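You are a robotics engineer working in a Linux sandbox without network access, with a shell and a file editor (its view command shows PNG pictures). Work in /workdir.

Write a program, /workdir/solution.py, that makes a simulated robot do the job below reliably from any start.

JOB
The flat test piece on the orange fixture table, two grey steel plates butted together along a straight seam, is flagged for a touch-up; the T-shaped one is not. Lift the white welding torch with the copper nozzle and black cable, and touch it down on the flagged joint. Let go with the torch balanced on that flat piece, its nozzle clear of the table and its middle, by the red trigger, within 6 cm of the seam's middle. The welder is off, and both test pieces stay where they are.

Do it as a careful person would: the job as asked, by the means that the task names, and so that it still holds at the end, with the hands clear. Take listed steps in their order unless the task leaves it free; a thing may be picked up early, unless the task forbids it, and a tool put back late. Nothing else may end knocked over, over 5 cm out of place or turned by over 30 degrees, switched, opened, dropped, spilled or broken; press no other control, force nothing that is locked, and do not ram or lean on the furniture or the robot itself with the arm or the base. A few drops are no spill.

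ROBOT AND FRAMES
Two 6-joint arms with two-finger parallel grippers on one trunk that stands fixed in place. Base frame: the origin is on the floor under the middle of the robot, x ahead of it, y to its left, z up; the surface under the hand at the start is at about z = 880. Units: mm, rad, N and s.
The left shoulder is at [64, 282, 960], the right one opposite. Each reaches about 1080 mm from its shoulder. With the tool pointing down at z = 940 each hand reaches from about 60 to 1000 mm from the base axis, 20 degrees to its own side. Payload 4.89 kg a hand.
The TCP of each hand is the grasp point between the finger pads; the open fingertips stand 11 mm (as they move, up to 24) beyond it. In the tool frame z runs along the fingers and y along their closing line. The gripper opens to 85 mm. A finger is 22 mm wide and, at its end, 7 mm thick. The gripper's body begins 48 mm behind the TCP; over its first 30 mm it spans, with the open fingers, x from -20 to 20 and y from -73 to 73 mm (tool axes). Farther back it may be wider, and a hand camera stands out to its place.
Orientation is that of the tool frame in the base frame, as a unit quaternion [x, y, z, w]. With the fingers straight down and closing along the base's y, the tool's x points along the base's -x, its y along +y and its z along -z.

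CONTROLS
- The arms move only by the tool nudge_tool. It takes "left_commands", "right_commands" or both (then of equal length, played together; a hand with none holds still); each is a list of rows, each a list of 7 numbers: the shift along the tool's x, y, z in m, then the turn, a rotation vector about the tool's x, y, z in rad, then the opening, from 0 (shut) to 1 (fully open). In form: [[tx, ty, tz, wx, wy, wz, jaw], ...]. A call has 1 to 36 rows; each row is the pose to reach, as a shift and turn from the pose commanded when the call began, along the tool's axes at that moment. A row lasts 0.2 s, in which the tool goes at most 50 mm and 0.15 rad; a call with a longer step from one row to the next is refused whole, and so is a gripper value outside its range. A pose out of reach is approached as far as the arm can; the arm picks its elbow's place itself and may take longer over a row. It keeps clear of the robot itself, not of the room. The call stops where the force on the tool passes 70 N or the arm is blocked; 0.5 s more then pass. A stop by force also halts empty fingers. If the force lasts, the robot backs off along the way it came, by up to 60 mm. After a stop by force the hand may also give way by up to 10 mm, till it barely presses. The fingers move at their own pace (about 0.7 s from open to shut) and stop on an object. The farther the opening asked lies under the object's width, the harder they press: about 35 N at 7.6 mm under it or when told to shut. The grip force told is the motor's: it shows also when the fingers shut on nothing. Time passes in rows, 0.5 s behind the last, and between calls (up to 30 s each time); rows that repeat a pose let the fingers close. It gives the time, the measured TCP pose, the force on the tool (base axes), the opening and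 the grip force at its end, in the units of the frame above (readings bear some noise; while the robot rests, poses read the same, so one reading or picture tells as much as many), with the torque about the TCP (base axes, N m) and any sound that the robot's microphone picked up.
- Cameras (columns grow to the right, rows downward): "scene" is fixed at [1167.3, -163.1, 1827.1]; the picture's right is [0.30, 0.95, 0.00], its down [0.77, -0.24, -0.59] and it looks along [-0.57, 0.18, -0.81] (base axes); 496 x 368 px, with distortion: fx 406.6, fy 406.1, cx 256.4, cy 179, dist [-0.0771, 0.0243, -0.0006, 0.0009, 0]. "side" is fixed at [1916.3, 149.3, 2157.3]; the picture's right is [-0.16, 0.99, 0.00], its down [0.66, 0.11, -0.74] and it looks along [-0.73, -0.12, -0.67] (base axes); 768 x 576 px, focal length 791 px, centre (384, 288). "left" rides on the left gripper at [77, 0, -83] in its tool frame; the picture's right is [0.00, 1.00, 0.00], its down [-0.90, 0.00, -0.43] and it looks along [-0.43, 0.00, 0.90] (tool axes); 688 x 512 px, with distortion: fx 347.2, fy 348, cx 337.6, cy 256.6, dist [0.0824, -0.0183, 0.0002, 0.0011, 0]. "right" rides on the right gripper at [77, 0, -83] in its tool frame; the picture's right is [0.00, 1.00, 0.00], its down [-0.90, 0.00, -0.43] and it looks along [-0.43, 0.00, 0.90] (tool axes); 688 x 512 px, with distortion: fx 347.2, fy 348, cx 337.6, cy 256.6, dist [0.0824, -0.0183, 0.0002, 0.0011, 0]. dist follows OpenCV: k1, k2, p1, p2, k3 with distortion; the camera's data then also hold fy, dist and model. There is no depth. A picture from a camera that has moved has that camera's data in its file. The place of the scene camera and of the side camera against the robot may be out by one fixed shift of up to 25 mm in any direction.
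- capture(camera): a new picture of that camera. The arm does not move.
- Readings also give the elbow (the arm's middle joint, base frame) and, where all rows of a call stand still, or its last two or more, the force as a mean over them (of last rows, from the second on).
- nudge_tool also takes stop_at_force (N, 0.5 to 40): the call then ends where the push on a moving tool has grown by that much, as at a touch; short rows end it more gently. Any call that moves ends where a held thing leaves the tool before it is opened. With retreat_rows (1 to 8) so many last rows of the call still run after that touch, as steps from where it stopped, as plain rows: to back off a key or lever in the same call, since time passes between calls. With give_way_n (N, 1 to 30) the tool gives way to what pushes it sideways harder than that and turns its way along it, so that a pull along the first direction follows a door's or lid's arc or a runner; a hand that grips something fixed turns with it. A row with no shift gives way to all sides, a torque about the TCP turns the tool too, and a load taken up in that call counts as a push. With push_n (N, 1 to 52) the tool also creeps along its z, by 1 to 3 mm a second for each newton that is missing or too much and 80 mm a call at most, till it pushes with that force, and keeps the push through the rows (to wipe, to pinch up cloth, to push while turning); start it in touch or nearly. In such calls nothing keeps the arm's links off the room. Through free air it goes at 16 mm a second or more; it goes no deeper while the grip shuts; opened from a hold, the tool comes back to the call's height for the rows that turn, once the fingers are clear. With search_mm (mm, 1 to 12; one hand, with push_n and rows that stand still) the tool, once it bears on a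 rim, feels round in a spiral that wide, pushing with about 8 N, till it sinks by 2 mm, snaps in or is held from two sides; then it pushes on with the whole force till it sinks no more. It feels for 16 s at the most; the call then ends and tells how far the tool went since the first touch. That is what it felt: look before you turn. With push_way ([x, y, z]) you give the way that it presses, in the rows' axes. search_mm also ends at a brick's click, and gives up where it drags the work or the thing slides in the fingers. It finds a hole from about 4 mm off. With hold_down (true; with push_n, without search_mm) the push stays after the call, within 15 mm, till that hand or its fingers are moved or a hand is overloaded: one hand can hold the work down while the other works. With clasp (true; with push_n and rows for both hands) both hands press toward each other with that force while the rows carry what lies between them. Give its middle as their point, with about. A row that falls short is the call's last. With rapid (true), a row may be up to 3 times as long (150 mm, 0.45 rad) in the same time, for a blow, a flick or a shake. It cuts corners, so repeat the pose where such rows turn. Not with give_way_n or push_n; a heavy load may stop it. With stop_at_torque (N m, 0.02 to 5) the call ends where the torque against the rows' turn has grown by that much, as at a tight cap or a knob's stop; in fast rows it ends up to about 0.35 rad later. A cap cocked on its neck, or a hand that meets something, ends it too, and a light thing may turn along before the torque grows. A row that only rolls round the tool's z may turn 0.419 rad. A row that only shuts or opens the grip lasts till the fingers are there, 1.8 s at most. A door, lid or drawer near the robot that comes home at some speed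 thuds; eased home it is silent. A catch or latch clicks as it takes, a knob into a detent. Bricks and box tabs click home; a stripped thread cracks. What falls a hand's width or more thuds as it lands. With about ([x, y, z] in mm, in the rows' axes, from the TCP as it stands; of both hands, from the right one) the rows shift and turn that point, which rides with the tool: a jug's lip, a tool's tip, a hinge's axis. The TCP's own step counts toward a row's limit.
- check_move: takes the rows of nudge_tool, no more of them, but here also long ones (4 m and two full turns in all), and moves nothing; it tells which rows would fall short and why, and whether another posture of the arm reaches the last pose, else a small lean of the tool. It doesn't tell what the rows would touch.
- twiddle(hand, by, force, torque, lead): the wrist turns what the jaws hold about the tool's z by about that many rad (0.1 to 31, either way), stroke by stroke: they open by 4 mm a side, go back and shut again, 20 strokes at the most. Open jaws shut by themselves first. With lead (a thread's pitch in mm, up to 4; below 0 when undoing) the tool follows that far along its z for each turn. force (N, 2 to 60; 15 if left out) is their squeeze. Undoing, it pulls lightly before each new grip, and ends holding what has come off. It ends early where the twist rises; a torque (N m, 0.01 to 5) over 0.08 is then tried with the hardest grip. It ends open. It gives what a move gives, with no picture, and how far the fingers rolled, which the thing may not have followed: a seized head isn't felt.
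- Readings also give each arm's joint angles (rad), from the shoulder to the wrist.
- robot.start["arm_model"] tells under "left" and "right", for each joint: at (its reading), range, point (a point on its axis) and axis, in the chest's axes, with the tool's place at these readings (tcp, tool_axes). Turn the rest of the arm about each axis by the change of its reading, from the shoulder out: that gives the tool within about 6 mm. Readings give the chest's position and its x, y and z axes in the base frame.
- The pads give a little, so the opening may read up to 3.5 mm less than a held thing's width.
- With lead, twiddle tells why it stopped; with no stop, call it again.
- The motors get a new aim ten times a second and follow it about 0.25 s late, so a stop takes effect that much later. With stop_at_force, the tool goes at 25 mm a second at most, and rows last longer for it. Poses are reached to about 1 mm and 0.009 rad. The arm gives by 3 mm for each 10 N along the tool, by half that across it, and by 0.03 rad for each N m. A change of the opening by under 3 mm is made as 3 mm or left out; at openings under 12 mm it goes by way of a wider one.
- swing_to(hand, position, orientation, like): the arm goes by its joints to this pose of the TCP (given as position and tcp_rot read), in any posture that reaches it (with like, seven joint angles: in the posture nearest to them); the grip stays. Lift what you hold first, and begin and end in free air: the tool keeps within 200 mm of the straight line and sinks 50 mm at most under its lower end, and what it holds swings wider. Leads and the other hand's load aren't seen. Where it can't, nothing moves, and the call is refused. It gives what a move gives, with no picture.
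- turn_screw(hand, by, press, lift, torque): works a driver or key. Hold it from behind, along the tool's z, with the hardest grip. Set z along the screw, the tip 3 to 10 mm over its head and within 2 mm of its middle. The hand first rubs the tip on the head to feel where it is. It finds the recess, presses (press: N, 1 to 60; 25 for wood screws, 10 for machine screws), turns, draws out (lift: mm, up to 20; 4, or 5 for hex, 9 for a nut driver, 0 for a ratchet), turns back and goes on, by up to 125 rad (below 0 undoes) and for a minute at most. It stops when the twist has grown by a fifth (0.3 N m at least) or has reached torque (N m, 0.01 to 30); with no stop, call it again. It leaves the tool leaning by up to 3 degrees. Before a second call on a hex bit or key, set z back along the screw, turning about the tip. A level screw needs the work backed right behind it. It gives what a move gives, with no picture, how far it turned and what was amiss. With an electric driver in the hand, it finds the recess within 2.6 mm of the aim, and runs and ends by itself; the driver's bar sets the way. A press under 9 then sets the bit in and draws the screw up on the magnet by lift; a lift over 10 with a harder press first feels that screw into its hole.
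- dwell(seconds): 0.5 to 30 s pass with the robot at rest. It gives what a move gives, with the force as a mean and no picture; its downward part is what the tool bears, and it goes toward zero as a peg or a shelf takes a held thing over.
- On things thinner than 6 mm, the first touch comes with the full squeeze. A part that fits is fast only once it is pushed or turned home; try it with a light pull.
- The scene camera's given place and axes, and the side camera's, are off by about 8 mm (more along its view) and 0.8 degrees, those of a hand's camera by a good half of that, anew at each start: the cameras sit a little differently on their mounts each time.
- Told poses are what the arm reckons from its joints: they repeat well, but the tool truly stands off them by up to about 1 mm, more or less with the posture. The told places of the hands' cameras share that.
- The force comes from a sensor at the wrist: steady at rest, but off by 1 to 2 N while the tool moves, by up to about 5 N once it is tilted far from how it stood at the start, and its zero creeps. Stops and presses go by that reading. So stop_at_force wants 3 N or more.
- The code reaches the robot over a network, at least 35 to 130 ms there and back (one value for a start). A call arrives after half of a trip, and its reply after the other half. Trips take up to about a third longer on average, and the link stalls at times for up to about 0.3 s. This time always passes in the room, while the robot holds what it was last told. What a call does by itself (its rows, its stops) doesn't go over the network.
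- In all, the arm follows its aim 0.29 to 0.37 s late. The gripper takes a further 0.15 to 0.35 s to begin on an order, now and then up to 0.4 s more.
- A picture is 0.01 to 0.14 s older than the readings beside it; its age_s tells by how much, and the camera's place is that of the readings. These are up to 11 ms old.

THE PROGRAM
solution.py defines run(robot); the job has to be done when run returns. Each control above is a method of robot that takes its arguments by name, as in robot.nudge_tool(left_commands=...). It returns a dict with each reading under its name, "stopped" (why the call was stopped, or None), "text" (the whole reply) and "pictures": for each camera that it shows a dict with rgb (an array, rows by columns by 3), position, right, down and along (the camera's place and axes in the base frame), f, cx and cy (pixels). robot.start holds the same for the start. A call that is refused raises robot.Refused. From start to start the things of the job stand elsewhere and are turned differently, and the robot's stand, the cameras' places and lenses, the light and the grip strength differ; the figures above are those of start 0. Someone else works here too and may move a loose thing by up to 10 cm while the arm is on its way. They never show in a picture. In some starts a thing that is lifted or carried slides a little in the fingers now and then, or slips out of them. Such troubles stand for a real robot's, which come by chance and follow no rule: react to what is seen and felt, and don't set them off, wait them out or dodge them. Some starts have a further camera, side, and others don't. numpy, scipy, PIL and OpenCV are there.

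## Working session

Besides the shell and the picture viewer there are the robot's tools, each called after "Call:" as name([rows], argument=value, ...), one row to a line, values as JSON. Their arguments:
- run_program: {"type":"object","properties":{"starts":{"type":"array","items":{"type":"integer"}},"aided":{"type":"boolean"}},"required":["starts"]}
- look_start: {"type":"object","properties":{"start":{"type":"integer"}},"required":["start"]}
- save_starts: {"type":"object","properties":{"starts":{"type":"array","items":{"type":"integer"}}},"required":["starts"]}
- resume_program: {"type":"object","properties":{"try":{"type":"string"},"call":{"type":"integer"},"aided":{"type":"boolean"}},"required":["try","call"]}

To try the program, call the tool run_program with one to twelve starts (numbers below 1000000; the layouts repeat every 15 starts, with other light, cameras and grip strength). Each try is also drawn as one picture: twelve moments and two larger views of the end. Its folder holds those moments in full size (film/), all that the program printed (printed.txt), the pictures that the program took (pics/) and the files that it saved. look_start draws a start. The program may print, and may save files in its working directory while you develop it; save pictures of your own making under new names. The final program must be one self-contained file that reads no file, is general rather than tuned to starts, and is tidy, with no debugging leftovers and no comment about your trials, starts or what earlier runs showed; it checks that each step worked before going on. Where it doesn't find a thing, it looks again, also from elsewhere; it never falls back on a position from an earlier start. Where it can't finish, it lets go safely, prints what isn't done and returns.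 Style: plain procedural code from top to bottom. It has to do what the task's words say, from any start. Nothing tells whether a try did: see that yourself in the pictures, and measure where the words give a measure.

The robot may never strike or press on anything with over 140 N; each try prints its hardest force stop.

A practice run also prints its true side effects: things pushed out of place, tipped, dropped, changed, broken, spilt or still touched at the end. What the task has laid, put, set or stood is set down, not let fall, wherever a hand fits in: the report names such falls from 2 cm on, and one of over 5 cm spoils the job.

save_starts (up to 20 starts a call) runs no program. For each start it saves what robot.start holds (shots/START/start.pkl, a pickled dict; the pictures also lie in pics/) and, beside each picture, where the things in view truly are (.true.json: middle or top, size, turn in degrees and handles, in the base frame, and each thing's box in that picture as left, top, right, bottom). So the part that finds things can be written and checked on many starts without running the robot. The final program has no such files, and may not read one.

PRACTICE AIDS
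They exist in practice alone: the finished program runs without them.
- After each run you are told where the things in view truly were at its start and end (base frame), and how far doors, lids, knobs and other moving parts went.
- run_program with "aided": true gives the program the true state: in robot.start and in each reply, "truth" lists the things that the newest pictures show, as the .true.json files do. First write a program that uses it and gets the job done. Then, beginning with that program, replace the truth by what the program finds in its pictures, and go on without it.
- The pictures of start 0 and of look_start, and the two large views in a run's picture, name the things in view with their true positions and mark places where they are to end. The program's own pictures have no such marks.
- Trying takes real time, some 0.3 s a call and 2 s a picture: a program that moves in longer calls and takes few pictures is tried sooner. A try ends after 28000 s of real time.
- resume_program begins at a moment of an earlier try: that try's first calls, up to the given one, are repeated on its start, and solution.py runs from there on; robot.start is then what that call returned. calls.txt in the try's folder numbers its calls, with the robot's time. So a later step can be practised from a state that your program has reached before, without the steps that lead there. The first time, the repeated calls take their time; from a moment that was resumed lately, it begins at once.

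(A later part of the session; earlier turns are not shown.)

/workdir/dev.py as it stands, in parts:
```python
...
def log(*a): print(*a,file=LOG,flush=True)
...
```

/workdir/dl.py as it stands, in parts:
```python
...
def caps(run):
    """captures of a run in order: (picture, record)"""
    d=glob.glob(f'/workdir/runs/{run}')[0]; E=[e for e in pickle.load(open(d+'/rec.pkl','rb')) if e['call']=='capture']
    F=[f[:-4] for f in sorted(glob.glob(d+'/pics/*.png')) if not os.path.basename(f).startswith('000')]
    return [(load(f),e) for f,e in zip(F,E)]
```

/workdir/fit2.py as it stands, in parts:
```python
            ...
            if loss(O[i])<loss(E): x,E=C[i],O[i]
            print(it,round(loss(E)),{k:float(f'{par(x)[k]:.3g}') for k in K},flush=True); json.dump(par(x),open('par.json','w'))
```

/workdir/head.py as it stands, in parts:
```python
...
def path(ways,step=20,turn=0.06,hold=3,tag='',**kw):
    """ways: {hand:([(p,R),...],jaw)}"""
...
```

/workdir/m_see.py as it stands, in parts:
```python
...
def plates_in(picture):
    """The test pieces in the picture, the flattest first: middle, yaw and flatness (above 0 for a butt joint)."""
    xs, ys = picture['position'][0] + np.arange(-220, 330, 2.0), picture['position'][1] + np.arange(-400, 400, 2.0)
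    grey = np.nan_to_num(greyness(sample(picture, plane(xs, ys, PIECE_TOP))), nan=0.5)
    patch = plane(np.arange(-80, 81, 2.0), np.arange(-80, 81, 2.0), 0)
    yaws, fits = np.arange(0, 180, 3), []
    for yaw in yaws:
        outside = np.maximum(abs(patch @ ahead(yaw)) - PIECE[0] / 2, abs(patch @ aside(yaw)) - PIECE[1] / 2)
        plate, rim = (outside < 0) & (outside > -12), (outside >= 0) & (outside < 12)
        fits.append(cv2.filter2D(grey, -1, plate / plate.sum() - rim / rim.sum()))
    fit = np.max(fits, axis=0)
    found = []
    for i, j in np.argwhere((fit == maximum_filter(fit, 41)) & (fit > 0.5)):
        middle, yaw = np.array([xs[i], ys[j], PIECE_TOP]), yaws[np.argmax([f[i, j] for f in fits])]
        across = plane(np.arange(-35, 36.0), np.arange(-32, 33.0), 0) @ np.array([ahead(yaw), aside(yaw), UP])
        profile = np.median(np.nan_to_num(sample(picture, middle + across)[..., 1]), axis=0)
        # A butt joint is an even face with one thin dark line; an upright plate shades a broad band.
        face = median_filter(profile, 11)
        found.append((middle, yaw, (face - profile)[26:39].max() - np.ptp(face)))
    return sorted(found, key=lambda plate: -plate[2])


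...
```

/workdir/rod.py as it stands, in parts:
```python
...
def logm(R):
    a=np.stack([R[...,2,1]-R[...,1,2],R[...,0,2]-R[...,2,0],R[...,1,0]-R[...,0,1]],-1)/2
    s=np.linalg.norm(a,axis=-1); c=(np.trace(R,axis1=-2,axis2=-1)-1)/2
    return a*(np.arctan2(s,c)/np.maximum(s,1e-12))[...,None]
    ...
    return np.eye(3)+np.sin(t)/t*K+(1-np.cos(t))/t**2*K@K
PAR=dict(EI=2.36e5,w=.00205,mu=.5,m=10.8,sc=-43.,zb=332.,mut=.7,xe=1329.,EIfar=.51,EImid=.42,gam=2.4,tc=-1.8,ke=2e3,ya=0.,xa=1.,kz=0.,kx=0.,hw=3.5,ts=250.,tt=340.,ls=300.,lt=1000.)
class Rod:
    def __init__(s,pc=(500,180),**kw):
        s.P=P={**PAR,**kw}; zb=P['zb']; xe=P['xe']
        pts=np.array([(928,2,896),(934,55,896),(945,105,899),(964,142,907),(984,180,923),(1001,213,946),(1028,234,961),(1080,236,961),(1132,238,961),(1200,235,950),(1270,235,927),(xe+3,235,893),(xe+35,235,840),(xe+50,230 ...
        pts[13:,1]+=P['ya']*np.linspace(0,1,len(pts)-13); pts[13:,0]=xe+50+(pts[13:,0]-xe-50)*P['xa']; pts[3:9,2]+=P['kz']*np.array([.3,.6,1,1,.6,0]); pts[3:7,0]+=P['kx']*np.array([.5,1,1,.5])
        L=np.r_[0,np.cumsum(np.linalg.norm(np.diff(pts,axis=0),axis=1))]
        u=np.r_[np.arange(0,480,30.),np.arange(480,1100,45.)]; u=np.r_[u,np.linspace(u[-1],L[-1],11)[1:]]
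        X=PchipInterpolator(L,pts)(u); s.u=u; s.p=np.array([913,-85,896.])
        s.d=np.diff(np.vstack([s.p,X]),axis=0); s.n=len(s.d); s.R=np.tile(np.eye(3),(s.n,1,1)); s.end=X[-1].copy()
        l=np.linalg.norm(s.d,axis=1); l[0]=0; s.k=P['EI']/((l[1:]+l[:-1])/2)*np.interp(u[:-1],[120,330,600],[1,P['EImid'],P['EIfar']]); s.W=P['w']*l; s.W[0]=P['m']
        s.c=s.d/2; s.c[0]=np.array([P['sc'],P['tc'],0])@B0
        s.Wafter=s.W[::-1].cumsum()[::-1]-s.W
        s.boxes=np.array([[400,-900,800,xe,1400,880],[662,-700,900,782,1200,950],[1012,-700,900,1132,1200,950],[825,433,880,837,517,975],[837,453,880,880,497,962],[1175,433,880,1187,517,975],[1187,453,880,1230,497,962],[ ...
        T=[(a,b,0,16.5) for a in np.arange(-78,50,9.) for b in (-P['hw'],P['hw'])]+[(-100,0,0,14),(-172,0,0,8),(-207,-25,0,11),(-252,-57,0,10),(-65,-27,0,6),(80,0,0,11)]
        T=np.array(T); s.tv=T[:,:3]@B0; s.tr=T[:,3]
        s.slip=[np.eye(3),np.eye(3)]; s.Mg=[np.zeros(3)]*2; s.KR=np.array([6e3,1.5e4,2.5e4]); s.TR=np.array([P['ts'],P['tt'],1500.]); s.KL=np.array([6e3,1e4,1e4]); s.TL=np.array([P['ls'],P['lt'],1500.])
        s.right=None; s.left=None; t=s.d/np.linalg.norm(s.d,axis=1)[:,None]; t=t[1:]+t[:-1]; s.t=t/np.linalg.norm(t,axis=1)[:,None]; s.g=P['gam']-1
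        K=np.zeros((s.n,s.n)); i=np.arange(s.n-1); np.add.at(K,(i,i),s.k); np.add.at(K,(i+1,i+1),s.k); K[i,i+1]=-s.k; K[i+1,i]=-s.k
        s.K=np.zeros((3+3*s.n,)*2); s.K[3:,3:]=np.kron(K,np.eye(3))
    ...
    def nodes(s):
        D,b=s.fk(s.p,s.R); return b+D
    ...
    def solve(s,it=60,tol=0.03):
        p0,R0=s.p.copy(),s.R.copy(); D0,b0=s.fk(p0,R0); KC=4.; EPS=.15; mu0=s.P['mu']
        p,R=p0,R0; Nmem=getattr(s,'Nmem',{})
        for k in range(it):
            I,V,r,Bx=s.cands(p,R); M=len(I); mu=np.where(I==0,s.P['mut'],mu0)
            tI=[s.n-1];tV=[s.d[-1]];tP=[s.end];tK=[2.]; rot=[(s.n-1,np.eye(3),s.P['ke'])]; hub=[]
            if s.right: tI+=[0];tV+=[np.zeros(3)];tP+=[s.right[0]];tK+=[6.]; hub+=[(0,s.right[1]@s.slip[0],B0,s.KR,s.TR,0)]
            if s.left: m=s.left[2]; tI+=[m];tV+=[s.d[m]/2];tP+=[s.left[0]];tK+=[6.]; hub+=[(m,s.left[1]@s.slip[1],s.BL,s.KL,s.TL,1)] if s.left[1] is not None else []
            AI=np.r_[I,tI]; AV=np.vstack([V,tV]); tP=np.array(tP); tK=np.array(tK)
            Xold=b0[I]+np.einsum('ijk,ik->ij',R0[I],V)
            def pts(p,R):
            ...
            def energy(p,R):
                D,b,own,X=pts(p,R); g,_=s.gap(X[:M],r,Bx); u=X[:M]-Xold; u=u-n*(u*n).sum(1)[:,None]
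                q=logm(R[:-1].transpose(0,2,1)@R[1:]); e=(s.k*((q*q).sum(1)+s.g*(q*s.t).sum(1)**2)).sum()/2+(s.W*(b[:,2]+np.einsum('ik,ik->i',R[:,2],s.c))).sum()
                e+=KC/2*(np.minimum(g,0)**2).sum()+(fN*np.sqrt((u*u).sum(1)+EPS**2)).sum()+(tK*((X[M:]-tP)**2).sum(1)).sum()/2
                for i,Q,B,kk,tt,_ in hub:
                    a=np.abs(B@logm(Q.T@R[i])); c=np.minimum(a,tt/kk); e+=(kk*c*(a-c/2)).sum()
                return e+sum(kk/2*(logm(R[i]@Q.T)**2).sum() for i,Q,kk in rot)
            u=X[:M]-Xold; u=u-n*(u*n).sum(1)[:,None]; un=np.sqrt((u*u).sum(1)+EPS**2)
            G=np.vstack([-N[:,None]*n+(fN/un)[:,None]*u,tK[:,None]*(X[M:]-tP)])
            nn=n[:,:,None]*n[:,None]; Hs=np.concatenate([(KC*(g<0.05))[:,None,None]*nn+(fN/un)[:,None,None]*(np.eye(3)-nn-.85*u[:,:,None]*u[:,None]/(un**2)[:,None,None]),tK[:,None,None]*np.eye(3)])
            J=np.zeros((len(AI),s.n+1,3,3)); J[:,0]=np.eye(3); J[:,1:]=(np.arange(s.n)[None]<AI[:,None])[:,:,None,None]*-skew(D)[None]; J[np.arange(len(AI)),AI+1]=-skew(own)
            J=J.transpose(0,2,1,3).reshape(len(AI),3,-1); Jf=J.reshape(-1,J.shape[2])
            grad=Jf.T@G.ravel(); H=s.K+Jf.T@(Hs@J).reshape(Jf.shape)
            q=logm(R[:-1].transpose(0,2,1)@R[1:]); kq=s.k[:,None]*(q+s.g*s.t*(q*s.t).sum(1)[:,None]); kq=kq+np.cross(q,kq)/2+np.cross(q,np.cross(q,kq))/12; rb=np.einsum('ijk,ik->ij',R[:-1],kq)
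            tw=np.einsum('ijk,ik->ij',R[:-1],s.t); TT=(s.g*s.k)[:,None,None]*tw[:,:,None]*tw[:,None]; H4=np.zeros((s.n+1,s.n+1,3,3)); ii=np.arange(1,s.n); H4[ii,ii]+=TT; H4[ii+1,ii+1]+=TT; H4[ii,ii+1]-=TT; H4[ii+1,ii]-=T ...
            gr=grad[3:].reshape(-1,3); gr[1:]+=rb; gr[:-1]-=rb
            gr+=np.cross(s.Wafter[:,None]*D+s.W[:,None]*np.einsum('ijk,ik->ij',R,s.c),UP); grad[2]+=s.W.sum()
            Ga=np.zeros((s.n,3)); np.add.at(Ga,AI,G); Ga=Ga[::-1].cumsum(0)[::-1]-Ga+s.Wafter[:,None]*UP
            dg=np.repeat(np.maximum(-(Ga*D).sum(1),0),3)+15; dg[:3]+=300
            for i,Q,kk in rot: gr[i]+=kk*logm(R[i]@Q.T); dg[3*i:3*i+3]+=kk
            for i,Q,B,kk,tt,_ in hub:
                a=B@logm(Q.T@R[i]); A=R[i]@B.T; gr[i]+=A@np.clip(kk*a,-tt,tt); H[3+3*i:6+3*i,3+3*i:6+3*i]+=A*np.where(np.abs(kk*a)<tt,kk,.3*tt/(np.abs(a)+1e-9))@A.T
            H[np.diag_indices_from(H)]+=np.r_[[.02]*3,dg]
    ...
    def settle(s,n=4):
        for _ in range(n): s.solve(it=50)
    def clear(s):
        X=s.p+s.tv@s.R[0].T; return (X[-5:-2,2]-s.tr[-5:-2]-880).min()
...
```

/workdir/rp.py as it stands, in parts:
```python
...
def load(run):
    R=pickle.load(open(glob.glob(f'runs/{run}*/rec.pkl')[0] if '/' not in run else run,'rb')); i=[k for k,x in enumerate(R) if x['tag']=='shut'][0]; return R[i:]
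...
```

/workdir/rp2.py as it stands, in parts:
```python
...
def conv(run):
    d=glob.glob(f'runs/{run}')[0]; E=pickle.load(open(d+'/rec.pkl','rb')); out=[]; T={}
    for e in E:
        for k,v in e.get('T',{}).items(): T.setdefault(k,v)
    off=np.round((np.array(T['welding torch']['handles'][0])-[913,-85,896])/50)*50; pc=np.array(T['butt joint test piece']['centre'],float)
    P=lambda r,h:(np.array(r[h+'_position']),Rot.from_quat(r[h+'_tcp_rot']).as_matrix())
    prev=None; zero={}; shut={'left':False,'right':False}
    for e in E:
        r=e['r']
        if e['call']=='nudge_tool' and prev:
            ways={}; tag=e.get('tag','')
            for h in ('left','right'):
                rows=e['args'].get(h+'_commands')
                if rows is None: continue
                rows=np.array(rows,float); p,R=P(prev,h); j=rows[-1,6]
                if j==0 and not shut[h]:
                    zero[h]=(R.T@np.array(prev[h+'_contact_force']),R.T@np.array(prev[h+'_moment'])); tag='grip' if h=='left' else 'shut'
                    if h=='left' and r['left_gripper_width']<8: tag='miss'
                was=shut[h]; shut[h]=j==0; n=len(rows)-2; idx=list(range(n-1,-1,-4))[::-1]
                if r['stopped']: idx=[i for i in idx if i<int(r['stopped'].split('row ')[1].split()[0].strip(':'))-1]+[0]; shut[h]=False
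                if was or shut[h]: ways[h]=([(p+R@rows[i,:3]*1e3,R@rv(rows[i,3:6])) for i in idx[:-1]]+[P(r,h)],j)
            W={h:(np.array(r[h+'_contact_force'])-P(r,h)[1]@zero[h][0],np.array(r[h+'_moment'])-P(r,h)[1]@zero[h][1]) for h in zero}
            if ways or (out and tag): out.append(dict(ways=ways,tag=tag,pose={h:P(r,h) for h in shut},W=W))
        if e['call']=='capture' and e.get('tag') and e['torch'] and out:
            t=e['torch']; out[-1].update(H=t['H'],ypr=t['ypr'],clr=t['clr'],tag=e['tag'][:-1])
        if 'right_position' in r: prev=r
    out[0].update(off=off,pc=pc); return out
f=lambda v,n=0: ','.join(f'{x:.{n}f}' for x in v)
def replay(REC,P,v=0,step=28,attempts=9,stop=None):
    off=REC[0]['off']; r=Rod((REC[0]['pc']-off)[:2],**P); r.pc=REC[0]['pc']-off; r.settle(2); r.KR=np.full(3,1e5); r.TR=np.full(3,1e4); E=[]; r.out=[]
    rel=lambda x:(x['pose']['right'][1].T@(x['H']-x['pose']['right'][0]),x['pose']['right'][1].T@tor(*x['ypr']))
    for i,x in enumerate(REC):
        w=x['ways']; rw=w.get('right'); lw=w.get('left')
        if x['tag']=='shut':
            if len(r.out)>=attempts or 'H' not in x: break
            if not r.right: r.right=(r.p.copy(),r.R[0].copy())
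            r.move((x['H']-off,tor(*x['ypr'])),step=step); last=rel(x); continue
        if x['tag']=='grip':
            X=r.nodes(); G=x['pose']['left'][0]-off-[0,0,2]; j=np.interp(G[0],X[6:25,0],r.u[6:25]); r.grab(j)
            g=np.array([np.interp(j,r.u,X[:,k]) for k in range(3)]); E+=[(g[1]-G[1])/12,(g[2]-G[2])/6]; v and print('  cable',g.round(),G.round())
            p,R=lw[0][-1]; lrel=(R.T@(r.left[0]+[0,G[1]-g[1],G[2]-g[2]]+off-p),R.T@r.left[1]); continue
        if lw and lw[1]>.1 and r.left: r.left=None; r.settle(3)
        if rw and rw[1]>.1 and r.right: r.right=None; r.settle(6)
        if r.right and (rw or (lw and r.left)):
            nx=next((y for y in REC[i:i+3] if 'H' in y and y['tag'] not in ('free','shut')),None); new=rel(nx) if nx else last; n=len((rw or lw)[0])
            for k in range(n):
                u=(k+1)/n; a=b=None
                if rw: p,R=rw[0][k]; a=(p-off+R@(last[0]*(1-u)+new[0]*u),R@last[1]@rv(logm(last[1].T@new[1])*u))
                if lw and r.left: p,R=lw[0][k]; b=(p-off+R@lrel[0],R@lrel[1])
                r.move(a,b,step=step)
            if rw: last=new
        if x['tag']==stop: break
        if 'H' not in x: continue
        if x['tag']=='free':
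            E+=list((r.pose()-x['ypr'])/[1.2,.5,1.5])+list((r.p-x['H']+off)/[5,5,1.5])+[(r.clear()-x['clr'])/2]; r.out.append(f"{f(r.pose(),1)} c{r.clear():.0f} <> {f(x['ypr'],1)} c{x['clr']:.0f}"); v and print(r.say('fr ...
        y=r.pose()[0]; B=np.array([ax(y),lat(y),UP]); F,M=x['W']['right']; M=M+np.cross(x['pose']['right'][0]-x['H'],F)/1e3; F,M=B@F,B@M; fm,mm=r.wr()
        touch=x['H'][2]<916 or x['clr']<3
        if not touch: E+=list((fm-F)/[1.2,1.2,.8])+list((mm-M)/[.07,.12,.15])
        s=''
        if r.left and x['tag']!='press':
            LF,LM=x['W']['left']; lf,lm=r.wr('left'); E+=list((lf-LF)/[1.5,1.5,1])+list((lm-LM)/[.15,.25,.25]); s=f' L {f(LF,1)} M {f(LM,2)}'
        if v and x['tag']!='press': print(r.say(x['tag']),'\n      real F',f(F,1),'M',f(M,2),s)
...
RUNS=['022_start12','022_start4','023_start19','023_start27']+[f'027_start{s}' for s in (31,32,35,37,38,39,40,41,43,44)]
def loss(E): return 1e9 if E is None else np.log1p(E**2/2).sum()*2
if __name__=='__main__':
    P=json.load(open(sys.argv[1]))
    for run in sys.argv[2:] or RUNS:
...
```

View /tmp/a.png

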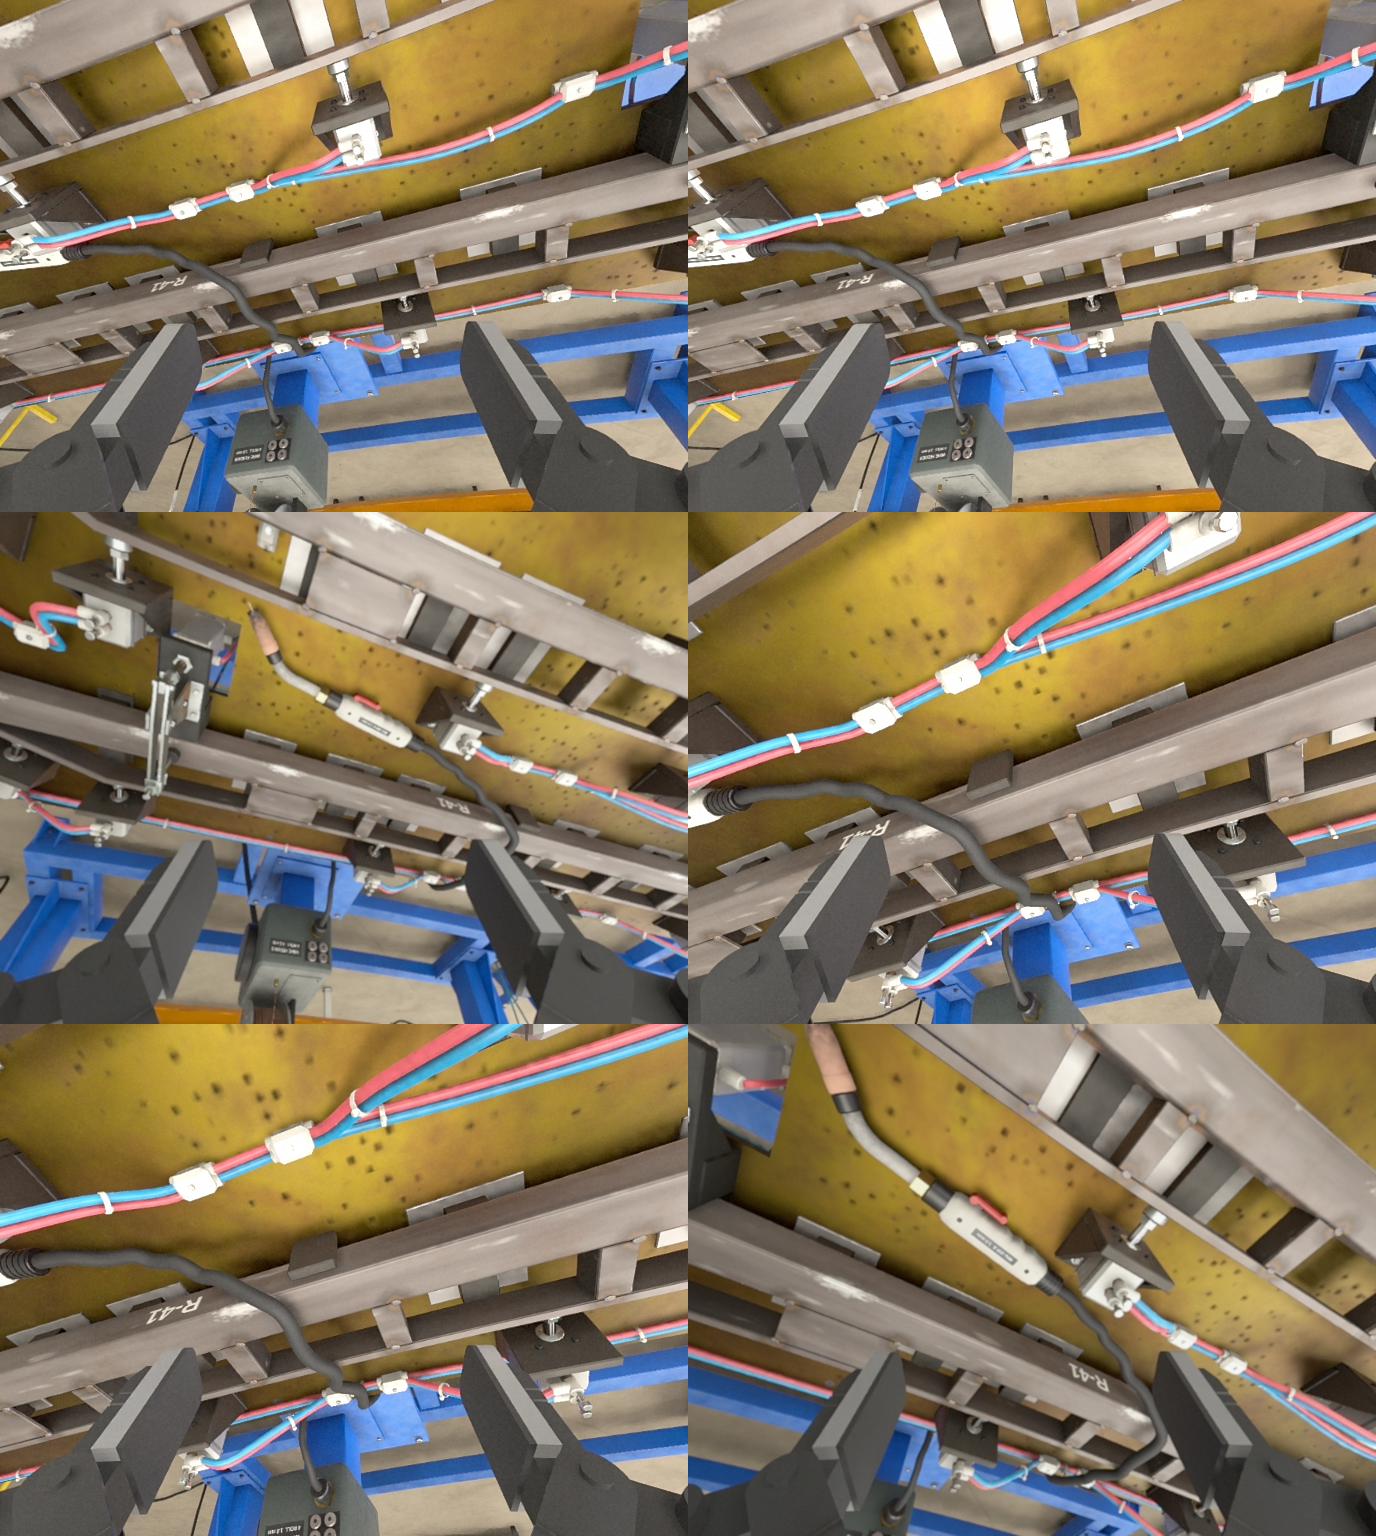

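```bash
cd /workdir; cp rod.py rod_v1.py; python3 - <<'E'
s=open('rod.py').read()
a=s.index("PAR=dict("); b=s.index("        s.c=s.d/2;")
s=s[:a]+'''PAR=dict(k0=2.36e5,k1=1.8e5,k2=1.1e5,k3=1.2e5,k4=1.2e5,k5=1.2e5,g0=2.,g1=2.,w=.002,mu=.6,m=10.8,sc=-38.,tc=-5.,hw=3.5,mut=.5,xe=1325.,zb=470.,ke=2e5,tf=3.,
 z1=0.,z2=0.,z3=0.,z4=0.,z5=0.,z6=0.,x1=0.,x2=0.,x3=0.,y4=0.,y5=0.,y6=0.,fx1=0.,fx2=0.,fx3=0.,fy1=0.,fy2=0.,fy3=0.,ts=250.,tt=340.,ls=300.,lt=1000.,ly=1300.,kly=6e3,klp=1e4,zp=0.)
class Rod:
    def __init__(s,pc=(500,180),**kw):
        s.P=P={**PAR,**kw}; zb=P['zb']; xe=P['xe']
        pts=np.array([(928,2,896),(934,55,896),(945,105,899),(964,142,907),(984,180,923),(1001,213,946),(1028,234,961),(1080,236,961),(1132,238,961),(1200,235,950),(1270,235,927),(xe+3,235,893),(xe+35,232,830),(1385,215,(830+zb)/2),(1408,185,zb+45),(1440,145,zb),(1472,105,zb+45),(1500,70,(800+zb)/2),(1528,48,800),(1555,42,848),(1584,41,859),(1612,41,861)],float)
        i=np.arange(len(pts)); I=lambda k,v:np.interp(i,k,v)
        pts[:,2]+=I([0,2,4,6,8,9,10,11],[0,P['z1'],P['z2'],P['z3'],P['z4'],P['z5'],P['z6'],0]); pts[:,0]+=I([0,2,4,6,8,11,13,15,17,20],[0,P['x1'],P['x2'],P['x3'],0,0,P['fx1'],P['fx2'],P['fx3'],0]); pts[:,1]+=I([4,6,8,11,13,15,17,20],[0,P['y4'],P['y5'],P['y6'],P['fy1'],P['fy2'],P['fy3'],0])
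        L=np.r_[0,np.cumsum(np.linalg.norm(np.diff(pts,axis=0),axis=1))]
        u=np.r_[np.arange(0,480,30.),np.arange(480,1100,45.)]; u=np.r_[u,np.linspace(u[-1],L[-1],10)[1:]]
        X=PchipInterpolator(L,pts)(u); s.u=u; s.p=np.array([913,-85,896.])
        s.d=np.diff(np.vstack([s.p,X]),axis=0); s.n=len(s.d); s.R=np.tile(np.eye(3),(s.n,1,1)); s.end=X[-1].copy()
        l=np.linalg.norm(s.d,axis=1); l[0]=0; s.k=np.exp(np.interp(u[:-1],[45,180,320,470,700,1100],np.log([P[f'k{j}'] for j in range(6)])))/((l[1:]+l[:-1])/2); s.W=P['w']*l; s.W[0]=P['m']
'''+s[b:]
s=s.replace("[825,433,880,837,517,975],[837,453,880,880,497,962]","[825,433,880,837,517,975+P['zp']],[837,453,880,880,497,962+P['zp']]")
s=s.replace("s.KL=np.array([6e3,1e4,1e4]); s.TL=np.array([P['ls'],P['lt'],1500.])","s.KL=np.array([6e3,P['klp'],P['kly']]); s.TL=np.array([P['ls'],P['lt'],P['ly']])")
s=s.replace("s.g=P['gam']-1","s.g=np.interp(u[:-1],[200,450],[P['g0'],P['g1']])-1")
s=s.replace("(q+s.g*s.t*(q*s.t).sum(1)[:,None]); kq=","(q+s.g[:,None]*s.t*(q*s.t).sum(1)[:,None]); dq=q-q0; dn=np.sqrt((dq*dq).sum(1)+1e-5); kq=kq+tf*dq/dn[:,None]; kq=")
s=s.replace("tw[:,:,None]*tw[:,None]; H4","tw[:,:,None]*tw[:,None]; dw=np.einsum('ijk,ik->ij',R[:-1],dq)/dn[:,None]; TT=TT+(tf/dn)[:,None,None]*(np.eye(3)-.85*dw[:,:,None]*dw[:,None]); H4")
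s=s.replace("p,R=p0,R0; Nmem","q0=logm(R0[:-1].transpose(0,2,1)@R0[1:]); tf=s.P['tf']; p,R=p0,R0; Nmem")
s=s.replace("                e+=KC/2*","                e+=tf*np.sqrt(((q-q0)**2).sum(1)+1e-5).sum()+KC/2*")
s=s.replace("    def clear(s):","""    def cable(s,c,off):
        X=s.nodes(); U=np.linspace(0,s.u[-1]-28,200); Y=np.array([np.interp(U,s.u,X[:,k]) for k in range(3)]).T; E=list((Y.mean(0)-c['centre']+off)/8)+[(Y[:,2].max()+9-c['top_z'])/4]
        for q in np.array(c['corners'])-off:
            v=Y-q; v=v[np.linalg.norm(v,axis=1).argmin()]; E+=list(v/(25 if q[0]>1200 else 4))
        return E
    def clear(s):""")
open('rod.py','w').write(s)
s=open('rp2.py').read()
s=s.replace("        if 'right_position' in r: prev=r","        if e['call']=='capture' and 'torch cable' in e['T'] and out and e.get('tag')!='press_': out[-1]['cab']=e['T']['torch cable']\n        if 'right_position' in r: prev=r")
s=s.replace("        if 'H' not in x: continue\n","        if 'cab' in x:\n            e=r.cable(x['cab'],off); E+=e; v and print('   cab',f(e,1))\n        if 'H' not in x or not (r.right or x['tag']=='free'): continue\n")
s=s.replace("        if x['tag']=='shut':\n","        if x['tag']=='shut':\n            if len(r.out)<attempts and 'H' not in x: x.update(H=np.array([913,-85,896])+off,ypr=np.array([80.,0,0]))\n")
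s=s.replace("r.settle(2); r.KR","r.settle(2); X=r.nodes()[:21]; E=list((X-Rod().nodes()[:21])[2::3].ravel()/4); r.KR").replace("r.TR=np.full(3,1e4); E=[];","r.TR=np.full(3,1e4);")
s=s.replace("P=json.load(open(sys.argv[1]))","P=json.load(open(sys.argv[1])) if sys.argv[1]!='-' else {}")
open('rp2.py','w').write(s)
E
python3 rp2.py - > /tmp/o1.txt 2>&1 & python3 rp2.py - 027_start43 ; wait; cat /tmp/o1.txt
```

```text
   cab -2.7,-0.5,4.0,0.5,-0.0,-0.0,-0.1,0.4,-2.2,2.7,1.5,1.0,-0.3,1.5,1.0,-0.3
stage    H 409,31,977 ypr 29,8,9 kink 729,168,1038 top 1038 clr 62 F 9.0,2.8,-13.0 M 0.40,-0.35,-0.21 
      real F 9.8,4.0,-12.5 M 0.45,-0.19,-0.20 
  cable [ 972.  149. 1001.] [972. 122. 995.]
   cab -6.7,0.0,2.5,-1.6,-1.1,1.1,0.3,2.6,-0.0,-3.5,0.6,1.5,0.0,-1.1,1.1,0.3
over     H 454,335,1016 ypr 75,15,9 kink 593,644,1112 top 1112 clr 70 F 4.3,2.7,-11.1 M -0.00,-0.17,-0.41 | L 53.5,-55.4,-21.6 M -0.71,-0.21,-1.26 
      real F 0.7,1.3,-11.9 M -0.05,0.10,-0.10  L 12.7,-14.2,-1.0 M -0.33,-1.13,-1.35
   cab -7.3,-1.5,4.9,-5.6,-6.9,-3.7,6.9,-1.4,-4.2,6.7,0.1,1.4,0.1,0.1,0.0,0.0
down     H 533,243,910 ypr 75,5,7 kink 667,553,991 top 1002 clr 5 F -5.3,-2.0,-4.4 M -0.39,-0.08,0.06 | L -7.5,10.4,6.5 M 0.06,-1.23,0.60 
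      real F 1.3,0.0,-8.4 M -0.17,-0.26,0.04  L -0.8,-1.0,6.5 M 0.25,-0.02,-0.37
   cab -9.1,-1.7,6.0,1.0,-6.7,-6.9,6.5,1.9,6.8,-6.0,-0.9,1.8,-0.4,0.1,0.0,0.0
Lup      H 534,245,905 ypr 75,-0,6 kink 678,547,976 top 1104 clr 16 F -1.2,0.5,-2.6 M -0.55,0.17,-0.31 
      real F 0.3,3.5,5.6 M -0.33,0.18,-0.89 
free     H 536,244,904 ypr 70,-4,-33 kink 673,547,979 top 1135 clr -0 <> 69.9,-3.9,-33.3 c-0 <> 64.6,4.1,-3.4 c-2
   cab -10.6,-8.7,16.5,31.6,-4.4,-6.9,7.3,1.4,0.6,-0.2,1.4,0.6,-0.2,-0.0,-0.0,0.0
stage    H 408,116,988 ypr 29,9,-3 kink 694,232,1129 top 1188 clr 58 F 0.9,0.8,-11.1 M 0.02,0.52,-0.01 
      real F 7.1,2.4,-12.0 M 0.35,-0.24,-0.09 
  cable [ 972.   84. 1184.] [ 972.  198. 1030.]
   cab -11.4,3.4,4.0,-2.0,-2.9,2.6,0.8,-1.5,7.3,-2.8,0.1,1.4,-0.4,-2.9,2.6,0.8
over     H 451,333,1033 ypr 75,7,-3 kink 528,673,1098 top 1105 clr 107 F -1.3,-2.8,-12.3 M -0.33,-0.12,0.88 | L 146.2,-126.9,-48.4 M -0.98,-0.39,-1.18 
      real F 0.4,0.0,-11.5 M -0.13,0.12,0.08  L 12.6,-11.4,-0.1 M -0.20,-0.97,-0.97
   cab -13.2,-4.1,6.7,0.8,-6.7,-8.3,5.3,-2.3,11.6,-3.6,-0.0,1.8,-0.4,0.0,0.0,0.0
down     H 534,247,920 ypr 76,6,-6 kink 599,585,996 top 1016 clr -1 F -0.5,-2.0,-7.3 M -0.21,-0.98,1.32 | L -2.9,7.5,7.5 M -0.63,-0.77,0.14 
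      real F -0.4,-1.3,-10.8 M 0.19,-0.43,0.28  L 4.2,-2.2,6.2 M -0.32,-0.71,-0.73
   cab -11.3,-8.6,13.8,35.8,-5.9,-7.3,6.7,-4.3,-4.6,4.9,-0.2,1.7,-0.3,0.0,-0.0,0.0
Lup      H 535,247,906 ypr 75,2,-5 kink 683,521,1017 top 1164 clr 4 F -1.2,1.6,-3.9 M -0.29,0.15,-0.41 
      real F 1.2,0.9,5.1 M 0.18,-0.18,-0.57 
free     H 538,245,904 ypr 69,-2,-26 kink 685,524,1008 top 1164 clr -1 <> 69.0,-2.3,-25.8 c-1 <> 70.1,0.9,-3.4 c9
027_start43 2.99 4s 69.9,-3.9,-33.3 c-0 <> 64.6,4.1,-3.4 c-2 | 69.0,-2.3,-25.8 c-1 <> 70.1,0.9,-3.4 c9
022_start12 1.09 2s 
022_start4 1.10 1s 
023_start19 1.35 2s 62.6,0.3,3.5 c14 <> 58.8,2.0,0.0 c8
023_start27 1.74 2s 66.2,0.7,-1.5 c11 <> 64.4,3.0,0.0 c5
027_start31 2.35 2s 78.7,-3.8,-32.4 c-0 <> 80.7,0.6,-3.4 c10
027_start32 2.59 3s 76.6,-3.2,-29.9 c-1 <> 78.4,1.0,-9.8 c3 | 76.5,-3.7,-32.0 c-0 <> 77.4,0.1,-16.9 c-1
027_start35 2.60 2s 78.7,-2.3,-25.8 c-1 <> 80.7,2.2,-0.6 c7
027_start37 2.37 2s 82.0,-1.9,-24.0 c-1 <> 83.8,1.9,-2.3 c7
027_start38 1.59 2s 63.9,0.9,-1.1 c10 <> 61.9,3.3,0.0 c4
027_start39 2.63 3s 80.6,-3.5,-30.6 c-0 <> 83.1,0.4,-11.0 c4 | 80.8,-4.0,-30.4 c0 <> 81.8,-1.6,-22.3 c1
027_start40 2.63 2s 77.7,-2.0,-24.1 c-0 <> 79.5,2.0,0.0 c8
027_start41 2.49 2s 63.6,-1.2,-31.8 c-9 <> 65.1,1.2,-1.7 c9
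027_start43 2.99 4s 69.9,-3.9,-33.3 c-0 <> 64.6,4.1,-3.4 c-2 | 69.0,-2.3,-25.8 c-1 <> 70.1,0.9,-3.4 c9
027_start44 2.02 3s 67.5,0.8,2.1 c12 <> 61.0,4.0,-5.7 c-3 | 66.9,0.6,-1.0 c11 <> 63.9,1.4,-8.0 c3
```

```bash
cd /workdir; cat > /tmp/t.py <<'E'
import sys; sys.path.insert(0,'/workdir')
from rp2 import *
from multiprocessing import Pool
D=[conv(r) for r in ('027_start43','023_start19','027_start32')]
def go(P):
    o=[replay(d,P,attempts=1) for d in D]; return P,[round(loss(E)/len(E),2) for E,_ in o],[r.out[0].split('<')[0] for _,r in o]
with Pool(2) as p:
    for x in p.map(go,[dict(zb=zb,xe=xe) for zb in (400,350,300,250) for xe in (1290,1325)]): print(*x)
replay(D[0],dict(zb=330),1,attempts=1)
E
python3 /tmp/t.py; python3 - <<'E'
import sys; sys.path.insert(0,'/workdir')
from rp2 import *
for run in ('027_start43','027_start40','023_start19'):
  D=conv(run)
  for x in D:
    if 'cab' in x: c=x['cab']; print(x['tag'],f(c['centre']-D[0]['off']),[f(q-D[0]['off']) for q in c['corners']],c['top_z'])
E
```

```text
{'zb': 400, 'xe': 1290} [np.float64(1.17), np.float64(1.17), np.float64(1.29)] ['70.2,0.7,-8.8 c4 ', '61.8,0.1,1.1 c13 ', '79.3,0.0,-5.4 c9 ']
{'zb': 400, 'xe': 1325} [np.float64(1.35), np.float64(0.94), np.float64(1.01)] ['71.9,-1.0,-6.1 c12 ', '61.8,0.4,3.3 c14 ', '79.3,-0.1,-4.5 c10 ']
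{'zb': 350, 'xe': 1290} [np.float64(1.35), np.float64(1.2), np.float64(1.22)] ['70.8,0.1,-7.8 c6 ', '61.8,0.1,1.0 c13 ', '78.9,-0.3,-8.9 c7 ']
{'zb': 350, 'xe': 1325} [np.float64(1.54), np.float64(1.04), np.float64(1.27)] ['71.4,-1.2,-7.9 c11 ', '61.9,0.2,2.8 c14 ', '78.2,-1.8,-10.7 c11 ']
{'zb': 300, 'xe': 1290} [np.float64(1.44), np.float64(1.37), np.float64(1.31)] ['70.0,0.4,-11.0 c2 ', '61.8,0.1,0.9 c13 ', '78.8,-0.3,-9.5 c6 ']
{'zb': 300, 'xe': 1325} [np.float64(1.82), np.float64(1.21), np.float64(1.43)] ['71.3,-0.5,-4.8 c11 ', '61.9,0.2,2.7 c14 ', '78.1,-1.7,-10.7 c10 ']
{'zb': 250, 'xe': 1290} [np.float64(1.6), np.float64(1.53), np.float64(1.45)] ['69.9,0.4,-11.7 c2 ', '61.8,0.2,1.0 c13 ', '78.7,-0.3,-10.5 c5 ']
{'zb': 250, 'xe': 1325} [np.float64(1.99), np.float64(1.29), np.float64(1.55)] ['71.0,-0.6,-5.7 c11 ', '61.8,-0.1,-0.1 c14 ', '78.1,-1.3,-10.3 c9 ']
   cab 4.0,2.9,-0.9,1.0,0.2,-0.0,-0.3,1.1,1.1,0.2,1.5,1.0,-0.3,1.5,1.0,-0.3
stage    H 408,31,977 ypr 29,8,9 kink 728,169,1041 top 1041 clr 62 F 8.3,2.6,-12.8 M 0.35,-0.30,-0.19 
      real F 9.8,4.0,-12.5 M 0.45,-0.19,-0.20 
  cable [ 972.  146. 1009.] [972. 122. 995.]
   cab 3.0,0.7,-2.5,-1.4,0.1,0.0,-0.3,1.0,0.8,-2.9,0.3,1.4,-0.1,0.1,0.0,-0.3
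over     H 453,334,1016 ypr 75,15,9 kink 584,645,1113 top 1113 clr 70 F 0.5,-0.2,-13.4 M 0.02,-0.35,0.17 | L 10.9,-11.5,-0.8 M -0.36,0.08,-1.32 
      real F 0.7,1.3,-11.9 M -0.05,0.10,-0.10  L 12.7,-14.2,-1.0 M -0.33,-1.13,-1.35
   cab 5.9,4.6,-3.1,-6.7,2.2,2.9,1.6,-1.2,-4.8,8.1,0.1,1.4,0.0,0.1,0.1,-0.3
down     H 534,243,910 ypr 75,5,7 kink 667,549,996 top 998 clr 6 F -3.9,-1.7,-5.6 M -0.14,-0.30,0.10 | L 1.8,0.2,3.4 M 0.08,-0.72,-0.46 
      real F 1.3,0.0,-8.4 M -0.17,-0.26,0.04  L -0.8,-1.0,6.5 M 0.25,-0.02,-0.37
   cab 4.6,5.0,-4.8,-14.7,1.9,2.8,1.5,1.0,5.3,-6.5,-0.9,1.8,-0.4,0.1,0.1,-0.3
Lup      H 534,245,904 ypr 75,-0,6 kink 682,541,979 top 1041 clr 17 F -0.1,1.0,-3.2 M -0.19,-0.01,-0.30 
      real F 0.3,3.5,5.6 M -0.33,0.18,-0.89 
free     H 536,244,904 ypr 71,-1,-7 kink 682,543,981 top 1043 clr 11 <> 71.3,-1.0,-7.3 c11 <> 64.6,4.1,-3.4 c-2
stage 1139,185,879 ['1584,41,859', '1388,403,727', '479,70,990', '479,70,990'] 1045.0
over 1045,447,975 ['1584,41,859', '578,640,1124', '473,411,1039', '1584,41,859'] 1127.0
down 1111,394,890 ['1358,455,760', '663,562,958', '555,323,917', '1584,41,859'] 1033.0
Lup 1122,380,911 ['1363,461,751', '692,519,1007', '560,323,906', '1584,41,859'] 1109.0
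stage 1135,236,895 ['1385,429,725', '479,156,1002', '479,156,1002', '1584,41,859'] 1070.0
over 1038,451,980 ['1584,41,859', '563,653,1111', '473,412,1046', '1584,41,859'] 1122.0
down 1123,420,884 ['1414,501,755', '652,550,1018', '555,325,930', '1584,41,859'] 1022.0
Lup 1142,402,875 ['1417,495,722', '691,536,987', '559,325,910', '1584,41,859'] 1029.0
stage 1136,171,881 ['1584,41,859', '1380,386,732', '481,71,987', '481,71,987'] 1053.0
over 1046,525,970 ['1584,41,859', '572,746,1105', '498,496,1044', '1584,41,859'] 1108.0
down 1125,474,875 ['1409,492,752', '659,675,958', '579,428,913', '1584,41,859'] 984.0
Lup 1136,460,888 ['1412,493,738', '687,649,990', '582,428,905', '1584,41,859'] 1051.0
stage 1141,187,873 ['1584,40,859', '1390,403,725', '481,72,980', '481,72,980'] 1023.0
over 1062,383,954 ['1348,456,839', '585,494,1096', '446,282,1028', '1584,41,859'] 1103.0
down 1133,339,897 ['1431,488,801', '634,353,980', '527,191,920', '1584,40,859'] 1018.0
Lup 1131,332,895 ['1385,491,760', '691,377,989', '532,191,905', '1584,40,859'] 1058.0
```

```bash
cd /workdir; cat > fit3.py <<'E'
from rp2 import *
D=[conv(r) for r in RUNS]
LG=dict(k0=.25,k1=.25,k2=.25,k3=.25,k4=.25,k5=.3,g0=.3,g1=.3,w=.12,mu=.15,mut=.25,hw=.25,tf=.8,ke=1.,ls=.3,lt=.25,ly=.15,kly=.35,klp=.35)
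SD=dict(m=.25,sc=3,tc=1.5,xe=12,zb=20,z1=1.5,z2=4,z3=3,z4=3,z5=6,z6=8,x1=2,x2=4,x3=5,y4=5,y5=6,y6=12,fx1=15,fx2=25,fx3=15,fy1=20,fy2=30,fy3=20,zp=8)
P0={**PAR,'zb':400.,'xe':1312.}; K=list(LG)+list(SD)
def par(x): return {**P0,**{k:float(P0[k]*np.exp(v*LG[k]) if k in LG else P0[k]+v*SD[k]) for k,v in zip(K,x)}}
def res(x):
    try: return np.concatenate([replay(d,par(x))[0] for d in D]+[x/1.5])
    except Exception as e: print(e); return None
if __name__=='__main__':
    from multiprocessing import Pool
    x=np.zeros(len(K)); E=res(x); print(loss(E),len(E),flush=True); rng=np.random.default_rng(0); A=np.zeros((len(K),)*2); B=np.zeros((len(K),len(E)))
    with Pool(2) as p:
        for it in range(9):
            h=np.linalg.qr(rng.normal(size=(len(K),len(K))))[0]*1.6; O=p.map(res,x+h,1); ok=[o is not None for o in O]; Y=np.array([o for o in O if o is not None]); h=h[ok]
            base=.5*E+.5*np.median(Y,0); dY=Y-base; lim=3*np.median(abs(dY),0)+.05; dY=np.clip(dY,-lim,lim)
            A=.5*A+h.T@h; B=.5*B+h.T@dY; J=np.linalg.solve(A+1e-3*np.eye(len(K)),B).T
            C=[]
            for lam in (2,10,30,100):
                s=np.zeros(len(K))
                for _ in range(4): w=1/(1+(base+J@s)**2/2); s=-np.linalg.solve(J.T*w@J+lam*np.eye(len(K)),J.T*w@base)
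                C+=[x+s]+([x+1.7*s] if lam in (2,10) else [])
            O=p.map(res,C,1); i=np.argmin([loss(o) for o in O])
            if loss(O[i])<loss(E)*1.01: x,E=C[i],O[i]
            print(it,i,round(loss(E)),{k:float(f'{par(x)[k]:.3g}') for k in K},flush=True); json.dump(par(x),open('par3.json','w')); pickle.dump((x,J,E),open(f'/tmp/fit3_{it}.pkl','wb'))
E
nohup python3 fit3.py > fit3.txt 2>&1 &
sleep 1; cat dl.py tp.py | head -60
```

```text
import glob,pickle,numpy as np,cv2,os
from lib import load
def caps(run):
    """captures of a run in order: (picture, record)"""
    d=glob.glob(f'/workdir/runs/{run}')[0]; E=[e for e in pickle.load(open(d+'/rec.pkl','rb')) if e['call']=='capture']
    F=[f[:-4] for f in sorted(glob.glob(d+'/pics/*.png')) if not os.path.basename(f).startswith('000')]
    return [(load(f),e) for f,e in zip(F,E)]
import sys,json,time
from dl import *
for f in ('m_top','m_move','m_see'): exec(open(f+'.py').read())
L=[]
for run in sorted(glob.glob('runs/02[2-9]_*'))+sorted(glob.glob('runs/0[3-9]*')):
    C=caps(run[5:]); T={}
    for c,e in C[::-1]: T.update(e['T'])
    L+=[(run,c,T) for c,e in C[:2]]
for d in sorted(glob.glob('shots/*')):
    T={}
    for f in glob.glob(d+'/pics/*.true.json'):
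        j=json.load(open(f)); T.update({t['name']:t for t in (j if isinstance(j,list) else j['things'])})
    L.append((d,load(d+'/pics/000_left'),T))
for n,c,T in L:
    s=''
    for m,yaw,fit,ptp,seam in flat_piece_in(c):
        k='?'
        for key,lab in (('butt joint test piece','FLAT'),('T-joint test piece','T')):
            if key in T and np.linalg.norm((m-T[key]['centre'])[:2])<30: k=lab+str((m-T[key]['centre'])[:2].astype(int))
        s+=f' | {k} fit {fit:.2f} ptp {ptp:.2f} seam {seam:.2f}'
    print(n,s)
```

```bash
cd /workdir; cat > trest.py <<'E'
import sys,json,time
from dl import *
for f in ('m_top','m_move','m_see','m_torch'): exec(open(f+'.py').read().replace('fit > 0.5','fit > 0.25').replace('np.ptp(face)))','np.ptp(face), fit[i, j]))'))
def rests():
    for run in sorted(glob.glob('runs/02[3467]_*'))+sorted(glob.glob('runs/029*'))+sorted(glob.glob('runs/0[3-9]*')):
        C=caps(run[5:])
        for i,(c,e) in enumerate(C):
            if e.get('tag')=='free_' and i+2<len(C): yield run[5:],[C[i+1][0],C[i+2][0]],C[i+1][1]
        if '026' in run: yield run[5:],[C[-2][0],C[-1][0]],dict(T={'butt joint test piece':dict(centre=[447,124,884])},torch=None)
if __name__=='__main__':
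  ims=[]
  for run,P,e in rests():
    pc=e['T'].get('butt joint test piece',{}).get('centre',[0,0,0]); ims.append(P[0]['rgb'][:400,::,::-1])
    print(run,*[' '.join(f'({m[0]-pc[0]:.0f},{m[1]-pc[1]:.0f}) {ft:.2f}' for m,y,fl,ft in plates_in(p) if np.linalg.norm(m-pc)<200)+' |' for p in P])
  cv2.imwrite('/tmp/a.png',np.vstack([np.hstack(ims[i:i+2]) for i in (2,4)]))
E
python3 trest.py; cat fit3.txt
```

```text
023_start19 (-3,2) 0.63 (103,102) 0.29 (-91,-142) 0.33 | (-108,20) 0.35 (-2,0) 0.59 (94,78) 0.31 |
023_start27 (-3,3) 0.56 (55,133) 0.30 (-57,-69) 0.28 | (0,1) 0.54 (-130,-33) 0.36 (86,85) 0.31 |
024_start21 (116,-4) 0.41 (122,-82) 0.38 (-0,0) 0.67 (98,132) 0.44 (32,116) 0.27 | (127,-85) 0.26 (-3,1) 0.62 (-97,149) 0.64 (33,97) 0.30 |
026_start30 (1,1) 0.49 (-85,-173) 0.37 (47,87) 0.29 (99,93) 0.29 | (-1,2) 0.59 (-105,24) 0.35 (89,74) 0.32 |
027_start31 (-0,2) 0.63 (168,-6) 0.37 (160,-82) 0.27 (10,90) 0.31 (138,-142) 0.34 | (-1,3) 0.67 (163,5) 0.27 (153,-91) 0.26 (-51,-125) 0.25 (57,99) 0.31 |
027_start32 (-2,2) 0.64 (142,-56) 0.38 (162,60) 0.26 | (-1,0) 0.60 (141,-56) 0.39 (-59,-116) 0.25 (57,98) 0.31 |
027_start32 (-1,2) 0.62 (11,96) 0.30 (143,-54) 0.36 | (-1,1) 0.59 (141,-57) 0.39 (59,97) 0.30 |
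027_start35 (170,-9) 0.44 (16,141) 0.26 (0,-3) 0.72 (12,93) 0.30 | (-2,-3) 0.67 (-66,-127) 0.26 (162,-11) 0.28 (58,101) 0.31 |
027_start37 (-75,151) 0.27 (153,-57) 0.44 (153,19) 0.37 (1,131) 0.29 (1,1) 0.66 (127,147) 0.33 | (148,-88) 0.26 (132,8) 0.28 (0,0) 0.61 (-68,162) 0.66 (52,102) 0.32 |
027_start38 (8,-4) 0.59 (46,82) 0.28 (94,80) 0.30 | (-122,-6) 0.36 (2,-4) 0.64 (92,74) 0.31 |
027_start39 (9,144) 0.29 (183,-48) 0.25 (1,-0) 0.73 (125,-50) 0.38 (155,54) 0.28 | (2,-1) 0.63 (124,-45) 0.38 (52,95) 0.30 |
027_start39 (155,32) 0.32 (7,124) 0.32 (1,0) 0.75 (183,-40) 0.27 (125,-46) 0.38 | (2,-1) 0.65 (124,-41) 0.38 (50,113) 0.31 |
027_start40 (-55,139) 0.28 (171,-99) 0.41 (173,-19) 0.41 (-3,-3) 0.64 (13,113) 0.34 (143,127) 0.36 | (-8,-2) 0.67 (152,-14) 0.29 (-50,150) 0.74 (54,94) 0.33 |
027_start41 (-3,2) 0.69 (91,114) 0.29 | (-129,-7) 0.35 (-1,1) 0.59 (85,87) 0.31 |
027_start43 (-3,3) 0.66 (53,63) 0.28 (41,133) 0.29 | (-6,4) 0.71 (-150,-50) 0.32 (72,86) 0.32 |
027_start43 (-3,2) 0.66 (73,112) 0.29 | (-6,4) 0.71 (-150,-124) 0.37 (68,92) 0.32 |
027_start44 (-2,-5) 0.60 (38,85) 0.30 (90,95) 0.30 (-118,-139) 0.25 | (-6,-4) 0.60 (-134,-38) 0.35 (90,84) 0.31 |
027_start44 (-2,-4) 0.60 (32,78) 0.29 (84,90) 0.31 (-72,-164) 0.31 | (-6,-3) 0.62 (-134,-33) 0.37 (-34,-159) 0.26 (82,81) 0.32 |
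2732.878924382067 2087
```

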